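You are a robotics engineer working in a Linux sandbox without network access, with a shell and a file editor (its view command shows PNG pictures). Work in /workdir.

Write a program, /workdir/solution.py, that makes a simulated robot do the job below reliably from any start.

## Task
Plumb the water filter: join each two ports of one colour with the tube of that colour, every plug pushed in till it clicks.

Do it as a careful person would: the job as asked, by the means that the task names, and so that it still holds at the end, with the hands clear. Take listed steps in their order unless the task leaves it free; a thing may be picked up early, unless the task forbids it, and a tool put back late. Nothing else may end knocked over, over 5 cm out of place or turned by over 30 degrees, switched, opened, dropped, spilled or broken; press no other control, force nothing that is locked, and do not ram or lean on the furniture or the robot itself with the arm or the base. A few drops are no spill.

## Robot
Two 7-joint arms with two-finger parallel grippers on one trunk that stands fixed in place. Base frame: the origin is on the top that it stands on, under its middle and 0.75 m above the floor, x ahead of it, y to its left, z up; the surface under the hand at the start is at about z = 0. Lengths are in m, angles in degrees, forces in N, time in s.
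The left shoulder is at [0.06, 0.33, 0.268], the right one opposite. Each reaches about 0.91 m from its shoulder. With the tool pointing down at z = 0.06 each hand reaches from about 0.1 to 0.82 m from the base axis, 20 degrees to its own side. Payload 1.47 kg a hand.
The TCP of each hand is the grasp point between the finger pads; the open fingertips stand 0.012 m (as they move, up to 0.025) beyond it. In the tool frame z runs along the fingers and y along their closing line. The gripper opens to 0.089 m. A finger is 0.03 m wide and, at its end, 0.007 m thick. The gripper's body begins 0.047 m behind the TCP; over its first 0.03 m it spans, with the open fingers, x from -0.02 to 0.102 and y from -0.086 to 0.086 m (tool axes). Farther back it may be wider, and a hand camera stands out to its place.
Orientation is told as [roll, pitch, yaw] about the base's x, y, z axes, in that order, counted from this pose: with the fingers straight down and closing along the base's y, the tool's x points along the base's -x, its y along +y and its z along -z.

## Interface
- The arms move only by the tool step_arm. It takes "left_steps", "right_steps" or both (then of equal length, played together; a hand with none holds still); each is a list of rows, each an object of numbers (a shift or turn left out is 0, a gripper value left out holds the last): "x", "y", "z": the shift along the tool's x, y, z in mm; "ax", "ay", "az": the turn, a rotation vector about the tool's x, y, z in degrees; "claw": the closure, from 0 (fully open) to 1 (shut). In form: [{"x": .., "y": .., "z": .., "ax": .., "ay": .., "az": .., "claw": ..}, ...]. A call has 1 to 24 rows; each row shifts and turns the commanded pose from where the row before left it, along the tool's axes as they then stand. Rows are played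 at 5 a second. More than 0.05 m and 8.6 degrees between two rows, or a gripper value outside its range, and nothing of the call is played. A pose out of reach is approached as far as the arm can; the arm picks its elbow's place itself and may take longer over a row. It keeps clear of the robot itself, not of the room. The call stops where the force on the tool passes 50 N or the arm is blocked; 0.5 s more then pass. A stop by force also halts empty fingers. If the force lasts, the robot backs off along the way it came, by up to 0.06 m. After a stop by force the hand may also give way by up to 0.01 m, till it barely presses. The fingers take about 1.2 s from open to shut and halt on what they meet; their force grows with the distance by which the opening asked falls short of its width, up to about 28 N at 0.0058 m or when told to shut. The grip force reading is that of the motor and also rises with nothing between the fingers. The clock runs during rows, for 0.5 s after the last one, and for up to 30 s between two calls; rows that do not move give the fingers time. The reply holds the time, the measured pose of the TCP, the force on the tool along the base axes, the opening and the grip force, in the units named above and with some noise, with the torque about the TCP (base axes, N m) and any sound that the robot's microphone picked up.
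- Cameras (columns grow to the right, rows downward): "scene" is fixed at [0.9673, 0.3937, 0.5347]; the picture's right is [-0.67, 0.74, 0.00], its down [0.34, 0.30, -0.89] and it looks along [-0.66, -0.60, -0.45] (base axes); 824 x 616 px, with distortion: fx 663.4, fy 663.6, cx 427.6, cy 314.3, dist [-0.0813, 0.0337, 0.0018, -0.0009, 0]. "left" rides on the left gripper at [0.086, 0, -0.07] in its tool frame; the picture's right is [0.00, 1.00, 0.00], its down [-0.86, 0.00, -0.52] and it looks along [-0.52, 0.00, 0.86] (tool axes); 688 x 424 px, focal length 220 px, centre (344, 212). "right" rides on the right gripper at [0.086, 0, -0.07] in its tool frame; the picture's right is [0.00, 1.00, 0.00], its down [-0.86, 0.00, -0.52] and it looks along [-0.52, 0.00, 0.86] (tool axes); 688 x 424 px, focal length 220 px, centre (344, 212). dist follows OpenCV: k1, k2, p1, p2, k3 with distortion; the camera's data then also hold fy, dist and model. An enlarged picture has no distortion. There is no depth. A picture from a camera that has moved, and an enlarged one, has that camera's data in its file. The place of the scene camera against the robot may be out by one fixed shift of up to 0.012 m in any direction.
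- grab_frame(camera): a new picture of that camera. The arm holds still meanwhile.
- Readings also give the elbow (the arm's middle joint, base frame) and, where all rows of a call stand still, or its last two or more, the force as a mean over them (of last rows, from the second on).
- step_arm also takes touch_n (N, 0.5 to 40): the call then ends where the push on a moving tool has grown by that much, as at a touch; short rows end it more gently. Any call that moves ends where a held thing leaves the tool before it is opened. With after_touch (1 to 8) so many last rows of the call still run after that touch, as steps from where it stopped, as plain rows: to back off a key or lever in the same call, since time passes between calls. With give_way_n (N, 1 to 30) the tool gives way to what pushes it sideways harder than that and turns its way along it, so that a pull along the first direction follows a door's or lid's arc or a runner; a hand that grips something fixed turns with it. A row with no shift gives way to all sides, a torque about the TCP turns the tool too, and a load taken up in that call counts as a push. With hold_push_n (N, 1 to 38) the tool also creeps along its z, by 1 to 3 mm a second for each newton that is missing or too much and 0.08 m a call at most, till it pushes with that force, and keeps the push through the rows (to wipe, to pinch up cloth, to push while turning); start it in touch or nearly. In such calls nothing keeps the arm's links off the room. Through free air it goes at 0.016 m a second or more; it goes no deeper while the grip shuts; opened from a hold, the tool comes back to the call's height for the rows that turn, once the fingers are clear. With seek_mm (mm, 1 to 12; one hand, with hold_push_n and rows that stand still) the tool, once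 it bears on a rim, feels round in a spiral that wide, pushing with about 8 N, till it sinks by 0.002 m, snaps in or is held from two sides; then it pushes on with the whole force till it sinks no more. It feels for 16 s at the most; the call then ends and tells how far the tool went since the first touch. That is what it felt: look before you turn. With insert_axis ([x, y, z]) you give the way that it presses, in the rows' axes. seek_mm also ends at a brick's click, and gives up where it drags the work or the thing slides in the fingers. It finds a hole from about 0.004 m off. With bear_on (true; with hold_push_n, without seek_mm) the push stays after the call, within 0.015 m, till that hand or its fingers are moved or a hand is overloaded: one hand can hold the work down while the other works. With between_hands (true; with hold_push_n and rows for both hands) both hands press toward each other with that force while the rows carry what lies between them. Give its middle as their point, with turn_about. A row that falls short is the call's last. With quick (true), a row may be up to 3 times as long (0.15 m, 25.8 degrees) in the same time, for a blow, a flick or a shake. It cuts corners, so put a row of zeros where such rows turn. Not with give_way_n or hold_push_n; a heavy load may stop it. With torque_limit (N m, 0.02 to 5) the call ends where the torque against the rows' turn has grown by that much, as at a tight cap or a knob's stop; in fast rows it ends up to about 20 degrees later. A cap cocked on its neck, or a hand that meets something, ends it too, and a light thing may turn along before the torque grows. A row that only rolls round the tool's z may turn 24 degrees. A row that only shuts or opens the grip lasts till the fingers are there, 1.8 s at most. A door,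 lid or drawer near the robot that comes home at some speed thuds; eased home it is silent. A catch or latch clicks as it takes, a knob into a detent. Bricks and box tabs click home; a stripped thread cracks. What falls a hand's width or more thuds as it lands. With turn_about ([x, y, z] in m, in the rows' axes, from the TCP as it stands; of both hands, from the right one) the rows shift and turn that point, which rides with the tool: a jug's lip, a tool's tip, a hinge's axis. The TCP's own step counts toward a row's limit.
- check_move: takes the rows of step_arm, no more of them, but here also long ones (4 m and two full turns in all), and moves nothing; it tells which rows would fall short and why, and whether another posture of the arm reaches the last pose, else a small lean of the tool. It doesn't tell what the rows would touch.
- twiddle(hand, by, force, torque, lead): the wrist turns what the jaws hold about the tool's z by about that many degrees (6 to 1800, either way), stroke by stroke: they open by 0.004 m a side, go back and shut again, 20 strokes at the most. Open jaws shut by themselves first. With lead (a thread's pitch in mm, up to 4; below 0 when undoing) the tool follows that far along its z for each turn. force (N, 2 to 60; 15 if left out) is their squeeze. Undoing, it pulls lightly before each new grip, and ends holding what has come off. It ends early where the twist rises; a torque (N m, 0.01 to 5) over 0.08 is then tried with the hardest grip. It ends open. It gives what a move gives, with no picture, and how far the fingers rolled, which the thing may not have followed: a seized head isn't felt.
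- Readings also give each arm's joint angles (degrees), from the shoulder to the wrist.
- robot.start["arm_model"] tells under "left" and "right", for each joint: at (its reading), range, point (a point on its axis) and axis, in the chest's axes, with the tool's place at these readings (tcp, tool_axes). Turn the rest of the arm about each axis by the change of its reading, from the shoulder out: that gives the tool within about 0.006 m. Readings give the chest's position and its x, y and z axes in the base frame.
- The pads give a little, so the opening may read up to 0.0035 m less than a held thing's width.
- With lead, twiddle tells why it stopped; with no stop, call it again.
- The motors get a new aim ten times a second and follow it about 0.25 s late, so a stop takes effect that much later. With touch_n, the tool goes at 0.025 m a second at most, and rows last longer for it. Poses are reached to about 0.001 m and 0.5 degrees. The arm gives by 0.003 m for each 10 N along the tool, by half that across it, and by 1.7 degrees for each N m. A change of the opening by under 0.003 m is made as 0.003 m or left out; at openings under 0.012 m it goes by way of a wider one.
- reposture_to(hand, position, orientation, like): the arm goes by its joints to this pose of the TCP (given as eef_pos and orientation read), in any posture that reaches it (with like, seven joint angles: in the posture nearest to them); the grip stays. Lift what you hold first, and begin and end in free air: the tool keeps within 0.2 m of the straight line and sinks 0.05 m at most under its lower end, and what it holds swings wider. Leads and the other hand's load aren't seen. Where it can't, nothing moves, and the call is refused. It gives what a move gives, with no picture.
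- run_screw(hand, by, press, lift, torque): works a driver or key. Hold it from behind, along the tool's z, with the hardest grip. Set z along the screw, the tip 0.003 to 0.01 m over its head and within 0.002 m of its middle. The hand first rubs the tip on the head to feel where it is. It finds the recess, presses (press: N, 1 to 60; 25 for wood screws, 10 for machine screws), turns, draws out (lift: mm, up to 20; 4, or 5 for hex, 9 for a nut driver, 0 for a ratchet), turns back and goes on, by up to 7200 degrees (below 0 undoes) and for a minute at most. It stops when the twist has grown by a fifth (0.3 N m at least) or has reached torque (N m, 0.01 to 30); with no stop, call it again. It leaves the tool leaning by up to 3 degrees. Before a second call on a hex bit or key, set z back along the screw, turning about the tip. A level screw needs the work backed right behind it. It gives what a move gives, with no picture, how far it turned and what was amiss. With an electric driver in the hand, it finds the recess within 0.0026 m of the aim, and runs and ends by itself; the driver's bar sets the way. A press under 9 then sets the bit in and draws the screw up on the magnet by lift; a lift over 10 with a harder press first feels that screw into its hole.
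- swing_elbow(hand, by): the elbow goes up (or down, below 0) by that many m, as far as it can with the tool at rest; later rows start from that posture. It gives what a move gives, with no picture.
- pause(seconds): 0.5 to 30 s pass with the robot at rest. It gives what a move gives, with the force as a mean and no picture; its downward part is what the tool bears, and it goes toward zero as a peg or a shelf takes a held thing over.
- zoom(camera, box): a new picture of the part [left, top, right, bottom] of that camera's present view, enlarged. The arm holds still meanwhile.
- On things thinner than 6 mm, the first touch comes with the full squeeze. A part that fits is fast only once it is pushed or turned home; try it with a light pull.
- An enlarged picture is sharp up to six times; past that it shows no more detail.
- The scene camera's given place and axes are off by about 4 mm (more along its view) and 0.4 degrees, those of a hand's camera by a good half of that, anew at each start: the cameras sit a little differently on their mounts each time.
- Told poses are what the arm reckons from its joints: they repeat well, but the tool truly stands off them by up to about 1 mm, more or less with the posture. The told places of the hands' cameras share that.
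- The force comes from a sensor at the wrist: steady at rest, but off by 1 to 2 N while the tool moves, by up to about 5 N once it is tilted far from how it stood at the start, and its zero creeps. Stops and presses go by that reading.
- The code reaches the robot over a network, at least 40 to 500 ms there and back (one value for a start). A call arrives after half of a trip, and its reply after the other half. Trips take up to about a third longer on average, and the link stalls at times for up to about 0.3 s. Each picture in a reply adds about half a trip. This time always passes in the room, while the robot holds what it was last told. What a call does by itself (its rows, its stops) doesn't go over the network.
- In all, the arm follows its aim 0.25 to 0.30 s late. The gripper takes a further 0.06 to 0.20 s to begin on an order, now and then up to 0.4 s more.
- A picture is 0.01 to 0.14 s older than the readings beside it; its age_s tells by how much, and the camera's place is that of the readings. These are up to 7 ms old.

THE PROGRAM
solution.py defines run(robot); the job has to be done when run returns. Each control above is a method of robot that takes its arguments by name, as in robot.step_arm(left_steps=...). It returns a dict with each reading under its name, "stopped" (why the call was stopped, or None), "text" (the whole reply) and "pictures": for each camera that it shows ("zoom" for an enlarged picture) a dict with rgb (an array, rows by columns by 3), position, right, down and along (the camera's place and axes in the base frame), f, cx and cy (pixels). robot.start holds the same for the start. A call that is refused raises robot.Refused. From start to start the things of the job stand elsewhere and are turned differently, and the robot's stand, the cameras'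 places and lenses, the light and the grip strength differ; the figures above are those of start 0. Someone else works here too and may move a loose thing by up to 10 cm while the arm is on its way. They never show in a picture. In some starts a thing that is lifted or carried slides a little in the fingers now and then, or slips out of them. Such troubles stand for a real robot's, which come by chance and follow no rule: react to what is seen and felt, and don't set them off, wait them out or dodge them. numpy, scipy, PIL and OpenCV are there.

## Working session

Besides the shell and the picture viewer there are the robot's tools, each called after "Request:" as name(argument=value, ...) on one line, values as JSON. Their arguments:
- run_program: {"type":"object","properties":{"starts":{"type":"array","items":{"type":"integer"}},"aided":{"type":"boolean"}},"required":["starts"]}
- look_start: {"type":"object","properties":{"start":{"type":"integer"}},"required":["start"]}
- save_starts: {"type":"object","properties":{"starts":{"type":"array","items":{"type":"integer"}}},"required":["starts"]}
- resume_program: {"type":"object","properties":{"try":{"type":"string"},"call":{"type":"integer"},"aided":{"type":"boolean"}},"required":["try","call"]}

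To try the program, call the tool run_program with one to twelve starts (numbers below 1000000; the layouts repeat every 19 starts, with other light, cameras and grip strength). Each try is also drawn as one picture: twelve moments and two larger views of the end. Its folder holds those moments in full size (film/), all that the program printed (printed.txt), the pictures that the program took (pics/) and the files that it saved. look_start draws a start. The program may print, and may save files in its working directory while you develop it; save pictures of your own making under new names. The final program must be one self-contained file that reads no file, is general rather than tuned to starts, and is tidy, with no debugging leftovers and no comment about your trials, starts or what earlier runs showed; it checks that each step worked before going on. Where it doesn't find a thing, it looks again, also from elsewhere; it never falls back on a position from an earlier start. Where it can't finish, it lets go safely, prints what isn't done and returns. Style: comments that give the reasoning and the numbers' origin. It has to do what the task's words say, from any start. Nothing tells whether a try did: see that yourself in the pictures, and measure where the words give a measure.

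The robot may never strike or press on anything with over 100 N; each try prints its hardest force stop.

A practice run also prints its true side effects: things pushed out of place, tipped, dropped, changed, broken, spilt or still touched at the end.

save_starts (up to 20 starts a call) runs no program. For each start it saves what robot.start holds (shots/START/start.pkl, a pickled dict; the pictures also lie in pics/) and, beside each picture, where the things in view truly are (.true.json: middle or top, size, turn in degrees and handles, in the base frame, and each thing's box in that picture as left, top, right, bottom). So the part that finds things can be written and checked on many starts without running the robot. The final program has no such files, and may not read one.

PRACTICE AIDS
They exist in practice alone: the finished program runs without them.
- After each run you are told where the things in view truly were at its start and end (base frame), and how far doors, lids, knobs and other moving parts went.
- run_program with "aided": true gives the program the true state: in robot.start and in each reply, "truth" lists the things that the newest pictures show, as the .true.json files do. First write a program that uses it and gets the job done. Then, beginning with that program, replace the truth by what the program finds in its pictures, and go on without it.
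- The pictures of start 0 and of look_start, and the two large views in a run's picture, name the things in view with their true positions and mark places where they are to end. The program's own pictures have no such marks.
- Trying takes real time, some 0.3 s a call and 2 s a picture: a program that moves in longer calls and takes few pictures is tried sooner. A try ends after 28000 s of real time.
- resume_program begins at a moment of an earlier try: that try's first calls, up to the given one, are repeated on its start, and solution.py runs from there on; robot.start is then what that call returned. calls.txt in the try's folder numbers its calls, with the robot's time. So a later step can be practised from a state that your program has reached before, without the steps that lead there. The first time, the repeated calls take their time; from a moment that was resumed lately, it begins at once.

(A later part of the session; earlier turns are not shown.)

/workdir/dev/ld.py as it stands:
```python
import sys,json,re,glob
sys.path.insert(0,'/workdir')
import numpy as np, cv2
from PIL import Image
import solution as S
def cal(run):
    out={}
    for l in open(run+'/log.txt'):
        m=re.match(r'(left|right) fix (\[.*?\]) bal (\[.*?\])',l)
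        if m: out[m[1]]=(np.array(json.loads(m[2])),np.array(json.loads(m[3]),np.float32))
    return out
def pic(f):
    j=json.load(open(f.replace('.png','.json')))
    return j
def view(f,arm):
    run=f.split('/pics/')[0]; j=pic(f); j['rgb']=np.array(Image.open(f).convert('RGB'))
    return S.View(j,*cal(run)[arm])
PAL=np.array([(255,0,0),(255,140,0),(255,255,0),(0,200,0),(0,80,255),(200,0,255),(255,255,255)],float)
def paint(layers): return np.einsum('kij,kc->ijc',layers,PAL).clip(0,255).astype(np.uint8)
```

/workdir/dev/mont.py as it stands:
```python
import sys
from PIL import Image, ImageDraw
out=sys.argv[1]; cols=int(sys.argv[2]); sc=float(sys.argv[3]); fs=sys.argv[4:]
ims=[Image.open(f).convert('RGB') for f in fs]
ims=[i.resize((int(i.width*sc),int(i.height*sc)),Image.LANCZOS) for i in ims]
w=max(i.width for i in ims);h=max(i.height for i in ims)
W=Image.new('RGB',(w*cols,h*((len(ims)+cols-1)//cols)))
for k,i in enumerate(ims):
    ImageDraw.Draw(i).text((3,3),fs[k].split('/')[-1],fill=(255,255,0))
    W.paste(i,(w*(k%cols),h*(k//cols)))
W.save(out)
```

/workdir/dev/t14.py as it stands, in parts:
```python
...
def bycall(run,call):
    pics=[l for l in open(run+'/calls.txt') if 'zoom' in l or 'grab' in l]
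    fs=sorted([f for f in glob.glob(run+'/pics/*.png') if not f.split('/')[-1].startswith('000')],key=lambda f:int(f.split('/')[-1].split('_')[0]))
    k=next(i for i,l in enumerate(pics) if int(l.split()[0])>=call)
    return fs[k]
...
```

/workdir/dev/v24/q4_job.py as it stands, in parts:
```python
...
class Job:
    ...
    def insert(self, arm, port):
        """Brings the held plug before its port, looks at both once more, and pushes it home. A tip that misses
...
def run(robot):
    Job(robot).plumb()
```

```bash
cd /workdir; ls runs/024_start76 runs/024_start76/film | head -40; cat dev/brief.sh; grep -c CRASH runs/024*/log.txt | tr '\n' ' '; for s in 76 77 78 79 80 81 82 83 84 85 86 87; do echo -n "$s over: "; grep "^   over" runs/024_start$s/log.txt | tail -12 | sort -k2 -n | awk '{printf "%d ", $3}'; echo -n " clicks "; grep -c '\*' runs/024_start$s/log.txt; done
```

```text
runs/024_start76:
calls.txt
film
film.png
log.txt
pics
printed.txt
solution.py

runs/024_start76/film:
00_0s.png
01_47s.png
02_104s.png
03_178s.png
04_278s.png
05_432s.png
06_659s.png
07_814s.png
08_1005s.png
09_1242s.png
10_1542s.png
11_1819s.png
# brief view of a log
grep -E "^>>|^!!|HOME|order|STOP|short|FAILED|laid|^t=|held against|shift|bench|tip match|Error|File" $1/log.txt | sed -e 's/stopped in row/row/; s/; the commanded pose is now.*\[(/ [(/' | awk '/^t=/{t=$1" c"$3; next} /order/{sub(/ +order/,""); printf "\n%s [%s ]", t, $0; next} {gsub(/^ +/,""); printf " %s;", substr($0,1,110)}' | sed -e 's/HOME \([0-9]*\) \[[^]]*\]/HOME \1/g; s/laid z/z/g'; echo
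runs/024_start76/log.txt:0 runs/024_start77/log.txt:0 runs/024_start78/log.txt:0 runs/024_start79/log.txt:0 runs/024_start80/log.txt:0 runs/024_start81/log.txt:0 runs/024_start82/log.txt:0 runs/024_start83/log.txt:0 runs/024_start84/log.txt:0 runs/024_start85/log.txt:0 runs/024_start86/log.txt:0 runs/024_start87/log.txt:0 76 over: 90 85 87 82 92 95 142 130 98 102 104 91  clicks 12
77 over: 93 91 93 100 97 95 109 78 98 92 97 97  clicks 12
78 over: 89 87 89 100 92 99 98 84 101 99 100 106  clicks 12
79 over: 97 94 95 103 95 99 100 92 99 98 98 91  clicks 12
80 over: 91 91 92 94 94 92 104 93 98 98 98 99  clicks 12
81 over: 97 96 98 98 99 99 83 91 99 93 100  clicks 12
82 over: 97 93 92 101 101 103 98 94 96 93 99 95  clicks 12
83 over: 87 85 86 94 88 88 98 100 97 96 99 90  clicks 12
84 over: 94 94 94 96 96 104 101 95 99 83 92 96  clicks 12
85 over: 94 93 93 93 95 97 95 91 92 84 93 91  clicks 12
86 over: 88 86 87 94 93 88 100 102 101 98 99 90  clicks 12
87 over: 89 90 90 96 91 97 91 93 97 98 86  clicks 12
```

```bash
cd /workdir && grep -n -E "^!!|^>>|HOME|STOP|tip match|push" runs/024_start76/log.txt | cut -c1-170
```

```text
24:>> r d56 s-188 a13 q0.97 right cost 0.06 to [  85.  -378.4]
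44:>> y d173 s193 a28 q0.97 right cost -0.34 to 2
55:   push -1.5:0 -0.0:1 1.8:2 3.2:5 4.1:6 6.8:4 7.5:6 8.4:9 9.0:12 9.5:14 10.1:16 13.8:11* side [10.7  2.   2.7] 
57:   HOME 2
71:>> y d45 s-306 a28 q0.98 right cost -0.36 to 1
80:   push -1.4:-0 0.6:1 1.5:3 2.8:5 3.4:6 6.4:4 6.9:7 7.6:9 8.3:12 8.7:14 13.1:10* side [10.   1.6  0.3] 
82:   HOME 1
95:>> o d156 s-33 a13 q0.99 right cost -0.35 to 4
105:   push -1.3:-0 0.2:1 2.1:2 3.1:5 3.6:6 6.7:4 7.6:7 7.9:9 8.6:11 8.9:13 9.2:16 13.5:12* side [12.3  0.2  1.2] 
107:   HOME 4
120:>> o d29 s-153 a8 q0.91 right cost -0.13 to 0
129:   push -4.4:1 -0.4:-1 2.2:-3 2.3:3 2.4:5 2.7:9 2.9:12 side [11.8  1.7 -2.5] FAILED
131:   tip match 0.0 [ 3.9  7.  -2.9]
133:!! the plug has slid in the fingers
148:>> o d28 s-146 a3 q0.87 right cost -0.13 to 0
157:   push -2.7:2 -1.7:3 -0.4:4 0.0:7 0.6:12 side [12.2  0.5 -2.9] FAILED
159:   tip match 51.8 [ 1.9 -0.4 -1.3]
161:!! the plug has slid in the fingers
176:>> o d29 s-146 a3 q0.91 right cost -0.36 to 0
185:   push -2.5:2 -0.3:1 0.3:3 0.5:6 1.1:11 1.5:13 side [12.6  1.3 -1.9] FAILED
187:   tip match 4.7 [ 2.  -0.5 -1.4]
189:!! the plug has slid in the fingers
203:>> o d29 s-146 a-2 q0.88 right cost -0.30 to 0
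212:   push -2.0:1 -0.1:2 0.8:4 0.9:10 1.4:11 side [11.3  1.2 -2.2] FAILED
215:   push -1.4:0 -0.7:3 -0.3:7 0.5:8 1.9:11 side [11.1  0.4 -2.2] FAILED
219:   push -3.0:3 -1.9:4 0.4:5 1.0:8 1.5:11 2.9:12 side [12.1  1.1 -0.7] FAILED
221:   tip match 0.0 [ 4.   6.7 -3. ]
223:!! the plug has slid in the fingers
238:>> o d27 s-146 a-2 q0.84 right cost -0.12 to 0
247:   push -1.4:2 -0.4:3 0.7:4 1.0:8 1.5:12 side [12.2  1.5 -3.3] FAILED
250:   push -1.6:1 -1.1:4 -0.3:6 -0.0:10 0.2:13 side [13.  -0.5 -3.8] FAILED
254:   push -2.5:2 -0.4:2 0.5:4 1.1:8 1.4:13 side [13.  -0.4 -3.3] FAILED
257:   push -2.0:1 -1.0:3 -0.5:7 -0.2:10 0.5:12 side [11.5  1.8 -2. ] FAILED
260:!! the stem did not find the port
275:>> o d27 s-161 a3 q0.90 right cost -0.14 to 0
284:   push -2.8:1 -2.0:4 -0.7:6 -0.5:9 -0.1:11 side [11.2  1.7 -0.8] FAILED
287:   push -2.5:2 -1.0:4 -0.8:6 -0.2:9 0.1:12 side [12.2  0.2 -2.8] FAILED
291:   push -1.3:1 -0.0:3 0.1:6 0.4:10 0.8:11 side [11.5 -0.1 -1.3] FAILED
294:   push -1.5:1 -1.2:3 -0.8:6 -0.5:8 0.0:12 side [12.1  0.4 -2.5] FAILED
297:!! the stem did not find the port
312:>> tug o d81 s-176 a21 q0.90 right
330:>> tug o d79 s-172 a13 q0.91 right
348:>> o d29 s-149 a3 q0.89 right cost -0.16 to 0
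357:   push -3.5:3 -2.4:5 -0.7:5 0.6:6 2.5:8 2.7:10 3.1:15 side [14.5  1.8 -3.1] FAILED
359:   tip match 0.0 [ 6.9 -8.7 -4.7]
361:!! the plug has slid in the fingers
376:>> o d74 s-229 a43 q0.96 right cost 0.16 to 0
385:   push -0.6:1 -0.3:4 2.3:3 2.7:5 6.4:3 7.0:5 7.6:8 8.3:11 8.8:13 9.5:15 13.3:12* side [11.5  1.   0.5] 
387:   HOME 0
399:>> b d109 s111 a-22 q0.98 left cost 0.07 to [ 85.  453.6]
417:>> g d209 s-170 a8 q0.97 right cost -0.28 to 7
427:   push -1.1:-0 1.2:0 1.4:3 1.6:6 5.0:4 6.2:6 9.2:4 9.8:6 10.2:9 10.7:11 11.6:14 11.9:16 15.9:16* side [15.6  1.2 -1.7] 
429:   HOME 7
442:>> g d50 s-21 a28 q0.98 right cost -0.36 to 3
451:   push -0.4:-0 1.4:-0 1.7:4 4.0:3 4.8:5 7.8:4 8.9:5 9.4:7 9.9:10 10.4:11 11.1:14 11.3:16 15.6:15* side [15.1 -0.4 -0.5] 
453:   HOME 3
465:>> r d93 s-449 a13 q0.97 right cost -0.35 to 5
475:   push -1.6:-0 0.3:0 2.7:-0 2.9:3 4.5:4 5.3:6 8.3:3 8.9:5 9.4:7 10.3:10 10.7:13 11.0:14 15.3:10* side [9.9 0.3 1.4] 
477:   HOME 5
488:>> r d86 s103 a-47 q0.98 right cost -0.33 to 8
496:   push -1.1:-0 0.8:0 2.4:2 3.4:3 3.9:5 4.6:6 8.0:5 8.4:7 8.8:9 9.7:12 13.6:11* side [10.8 -0.3 -0. ] 
498:   HOME 8
509:>> b d85 s524 a-7 q0.98 left cost -0.36 to 10
520:   push -0.9:0 0.7:2 2.4:2 3.5:5 4.4:6 7.4:4 7.7:6 8.4:9 9.1:12 9.8:15 13.8:10* side [9.9 1.1 2.1] 
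522:   HOME 10
532:>> b d29 s192 a8 q0.94 left cost -0.27 to 6
540:   push -0.7:0 0.8:1 1.7:3 2.4:4 2.9:6 3.4:8 6.2:7 6.3:9 6.3:11 6.3:14 6.4:16 6.4:18 6.8:20 6.8:22 6.9:24 7.1:26 15.7:25* side [24.9  0.5 -2.3] 
542:   HOME 6
551:>> p d98 s344 a-27 q0.98 left cost -0.35 to 9
562:   push -0.8:-0 0.9:1 2.8:2 3.5:4 4.4:6 7.6:4 7.9:6 8.8:9 9.5:11 10.0:14 10.2:16 14.3:12* side [11.9  0.8  0.3] 
564:   HOME 9
573:>> p d56 s318 a-32 q0.97 left cost -0.36 to 11
582:   push -1.5:-0 0.1:1 2.2:2 3.0:4 3.5:5 6.6:4 7.4:6 8.1:9 8.4:12 9.0:16 9.3:17 9.6:20 13.8:17* side [17.  -0.  -0.9] 
584:   HOME 11
```

```bash
cd /workdir && sed -n 108,200p runs/024_start76/log.txt | cut -c1-190 | grep -v -E "^      (red|yellow|green|blue|purple)|posture|order"; sed -n 376,387p runs/024_start76/log.txt | cut -c1-190
```

```text
   filter [ 316.1 -183.8   42.2] 2.1 [10, 10] rms um 857 
t=370 call 217 survey
      orange 805 under  | o d29 s-153 a8 q0.91 c0.02/0.00 r0.3 -1
>> o d29 s-153 a8 q0.91 right cost -0.13 to 0
   score 96.1
   close o d31 s-153 a8 q0.00 z 10.2 pitch -4.9
   down True [-0.1 -0.3 -0.3] z 27.8 [-0.1  0.   1. ]
   gap 13.6 held [-5.  -0.  18.9] [-0.1 -0.4  1.5]
   filter [ 313.9 -182.8   42.4] 2.4 [4] rms um 83 
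   steady z 92.1 force 20.0 elbow [202.1 148.9 457.1]
   filter [ 314.1 -183.    42.1] 2.4 [3] rms um 58 
   in hand [-1.8 -0.6 20.9] tip moved [ 3.   0.7 -2.1] match 96 gap 13.6
   push -4.4:1 -0.4:-1 2.2:-3 2.3:3 2.4:5 2.7:9 2.9:12 side [11.8  1.7 -2.5] FAILED
   offset [-2.9 -0.6  2.5]
   tip match 0.0 [ 3.9  7.  -2.9]
   laid z 29.7
!! the plug has slid in the fingers
Setback at 440 s: the plug has slid in the fingers
   upright right [ 11.3 -18.8 -15.9 127.6  -4.9  60.8  -4.7] [  17.  -353.   561.9] None
   filter [ 316.1 -184.    42.3] 2.0 [8, 8] rms um 778 
t=452 call 268 survey
      orange 849 under  | o d28 s-146 a3 q0.87 c0.05/0.00 r0.0 -1
>> o d28 s-146 a3 q0.87 right cost -0.13 to 0
   score 90.3
   close o d29 s-144 a0 q0.00 z 8.8 pitch -6.7
   down True [0.  0.6 1.9] z 28.3 [-0.3  0.   0.9]
   gap 13.3 held [-4.7  0.  20.7] [-0.1 -0.   0.5]
   filter [ 313.9 -183.2   41.8] 2.3 [4] rms um 66 
   steady z 92.2 force 18.8 elbow [209.9 151.9 453. ]
   filter [ 314. -183.   42.] 2.3 [3] rms um 57 
   in hand [-2.1 -0.9 22.4] tip moved [ 2.5  1.  -1.8] match 96 gap 12.9
   push -2.7:2 -1.7:3 -0.4:4 0.0:7 0.6:12 side [12.2  0.5 -2.9] FAILED
   offset [-0.6 -0.3  2.5]
   tip match 51.8 [ 1.9 -0.4 -1.3]
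   laid z 30.4
!! the plug has slid in the fingers
Setback at 516 s: the plug has slid in the fingers
   upright right [  7.2 -30.  -18.7 135.8  -8.   63.   -9.2] [ -40.1 -359.9  547. ] None
   filter [ 316.3 -184.    42.8] 2.0 [7, 7] rms um 671 
t=528 call 315 survey
      orange 835 under  | o d29 s-146 a3 q0.91 c0.00/0.02 r0.0 -1
>> o d29 s-146 a3 q0.91 right cost -0.36 to 0
   score 92.4
   close o d30 s-146 a0 q0.00 z 9.1 pitch -6.7
   down True [0.5 0.1 1.3] z 28.0 [ 0.  -0.5  0.9]
   gap 13.3 held [-5.1 -0.  20.1] [ 0.  -0.3  0.4]
   filter [ 313.9 -183.2   42. ] 2.3 [4] rms um 57 
   steady z 91.9 force 18.8 elbow [220. 155. 448.]
   filter [ 313.9 -183.4   42.2] 2.4 [3] rms um 60 
   in hand [-2.3 -0.9 21.8] tip moved [ 2.7  1.  -1.9] match 95 gap 13.3
   push -2.5:2 -0.3:1 0.3:3 0.5:6 1.1:11 1.5:13 side [12.6  1.3 -1.9] FAILED
   offset [-1.5  0.1  2.6]
   tip match 4.7 [ 2.  -0.5 -1.4]
   laid z 30.4
!! the plug has slid in the fingers
Setback at 595 s: the plug has slid in the fingers
   filter [ 316.  -184.3   42.5] 2.1 [10, 10] rms um 801 
t=607 call 363 survey
      orange 793 under  | o d29 s-146 a-2 q0.88 c0.01/0.00 r0.0 -1
>> o d74 s-229 a43 q0.96 right cost 0.16 to 0
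   score 76.7
   close o d77 s-228 a38 q0.00 z 13.1 pitch 19.3
   down False [ 0.6 -0.7 -2. ] z 30.6 [ 0.  -0.2  0.6]
   gap 15.0 held [-4.3 -0.  16.9] [ 0.1 -0.1  0.6]
   filter [ 313.6 -184.1   41.9] 2.2 [4] rms um 49 
   steady z 92.1 force 18.2 elbow [216.1 154.2 450. ]
   filter [ 313.6 -184.2   42.1] 2.2 [3] rms um 69 
   in hand [-4.7 -0.6 16.7] tip moved [-0.4  0.6  0.3] match 95 gap 15.0
   push -0.6:1 -0.3:4 2.3:3 2.7:5 6.4:3 7.0:5 7.6:8 8.3:11 8.8:13 9.5:15 13.3:12* side [11.5  1.   0.5] 
   offset [-13.3  -0.7   0.6]
   HOME 0
```

```bash
cd /workdir && cat dev/t14.py; awk '$1>=245 && $1<=345' runs/024_start76/calls.txt | grep -E "zoom|grab" | cut -c1-120; grep "^t=" runs/024_start76/log.txt | tr '\n' ' '
```

```text
import sys; sys.path.insert(0,'dev')
from ld import *
# out run call arm ...
def bycall(run,call):
    pics=[l for l in open(run+'/calls.txt') if 'zoom' in l or 'grab' in l]
    fs=sorted([f for f in glob.glob(run+'/pics/*.png') if not f.split('/')[-1].startswith('000')],key=lambda f:int(f.split('/')[-1].split('_')[0]))
    k=next(i for i,l in enumerate(pics) if int(l.split()[0])>=call)
    return fs[k]
if __name__=='__main__':
    out=[]
    for a in sys.argv[2:]:
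        run,call,arm=a.split(':'); f=bycall('runs/'+run,int(call)); print(f)
        v=view(f,{'l':'left','r':'right'}[arm])
        out.append(np.concatenate([cv2.resize(x,(550,340)) for x in (v.rgb,paint(v.labels))],1))
    Image.fromarray(np.concatenate(out,0)).save(sys.argv[1])
252 423.7 s zoom
264 448.5 s zoom
265 449.0 s zoom
267 451.9 s zoom
268 452.3 s zoom
272 458.9 s zoom
274 460.5 s zoom
281 473.9 s grab_frame
289 488.2 s grab_frame
290 488.8 s zoom
299 499.5 s zoom
311 524.5 s zoom
312 524.9 s zoom
314 527.9 s zoom
315 528.3 s zoom
319 534.9 s zoom
321 536.5 s zoom
327 549.1 s grab_frame
336 564.6 s grab_frame
337 565.1 s zoom
t=59 call 37 survey t=117 call 63 survey t=220 call 121 survey t=291 call 170 survey t=370 call 217 survey t=452 call 268 survey t=528 call 315 survey t=607 call 363 survey t=709 call 432 survey t=819 call 510 survey t=927 call 586 survey t=962 call 610 survey t=999 call 634 survey t=1075 call 684 survey t=1148 call 734 survey t=1207 call 760 survey t=1284 call 806 survey t=1361 call 859 survey t=1442 call 905 survey t=1498 call 946 survey t=1589 call 999 survey t=1653 call 1045 survey t=1743 call 1099 survey t=1814 call 1149 survey 
```

```bash
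cd /workdir && python3 - <<'EOF'
import sys; sys.path.insert(0,'dev')
import t14, subprocess
fs=[t14.bycall('runs/024_start76',c) for c in (272,274,281,289,290,299)]
subprocess.run(['python3','dev/mont.py','/tmp/m134.png','2','1']+fs)
EOF
```

```text
(no output)
```

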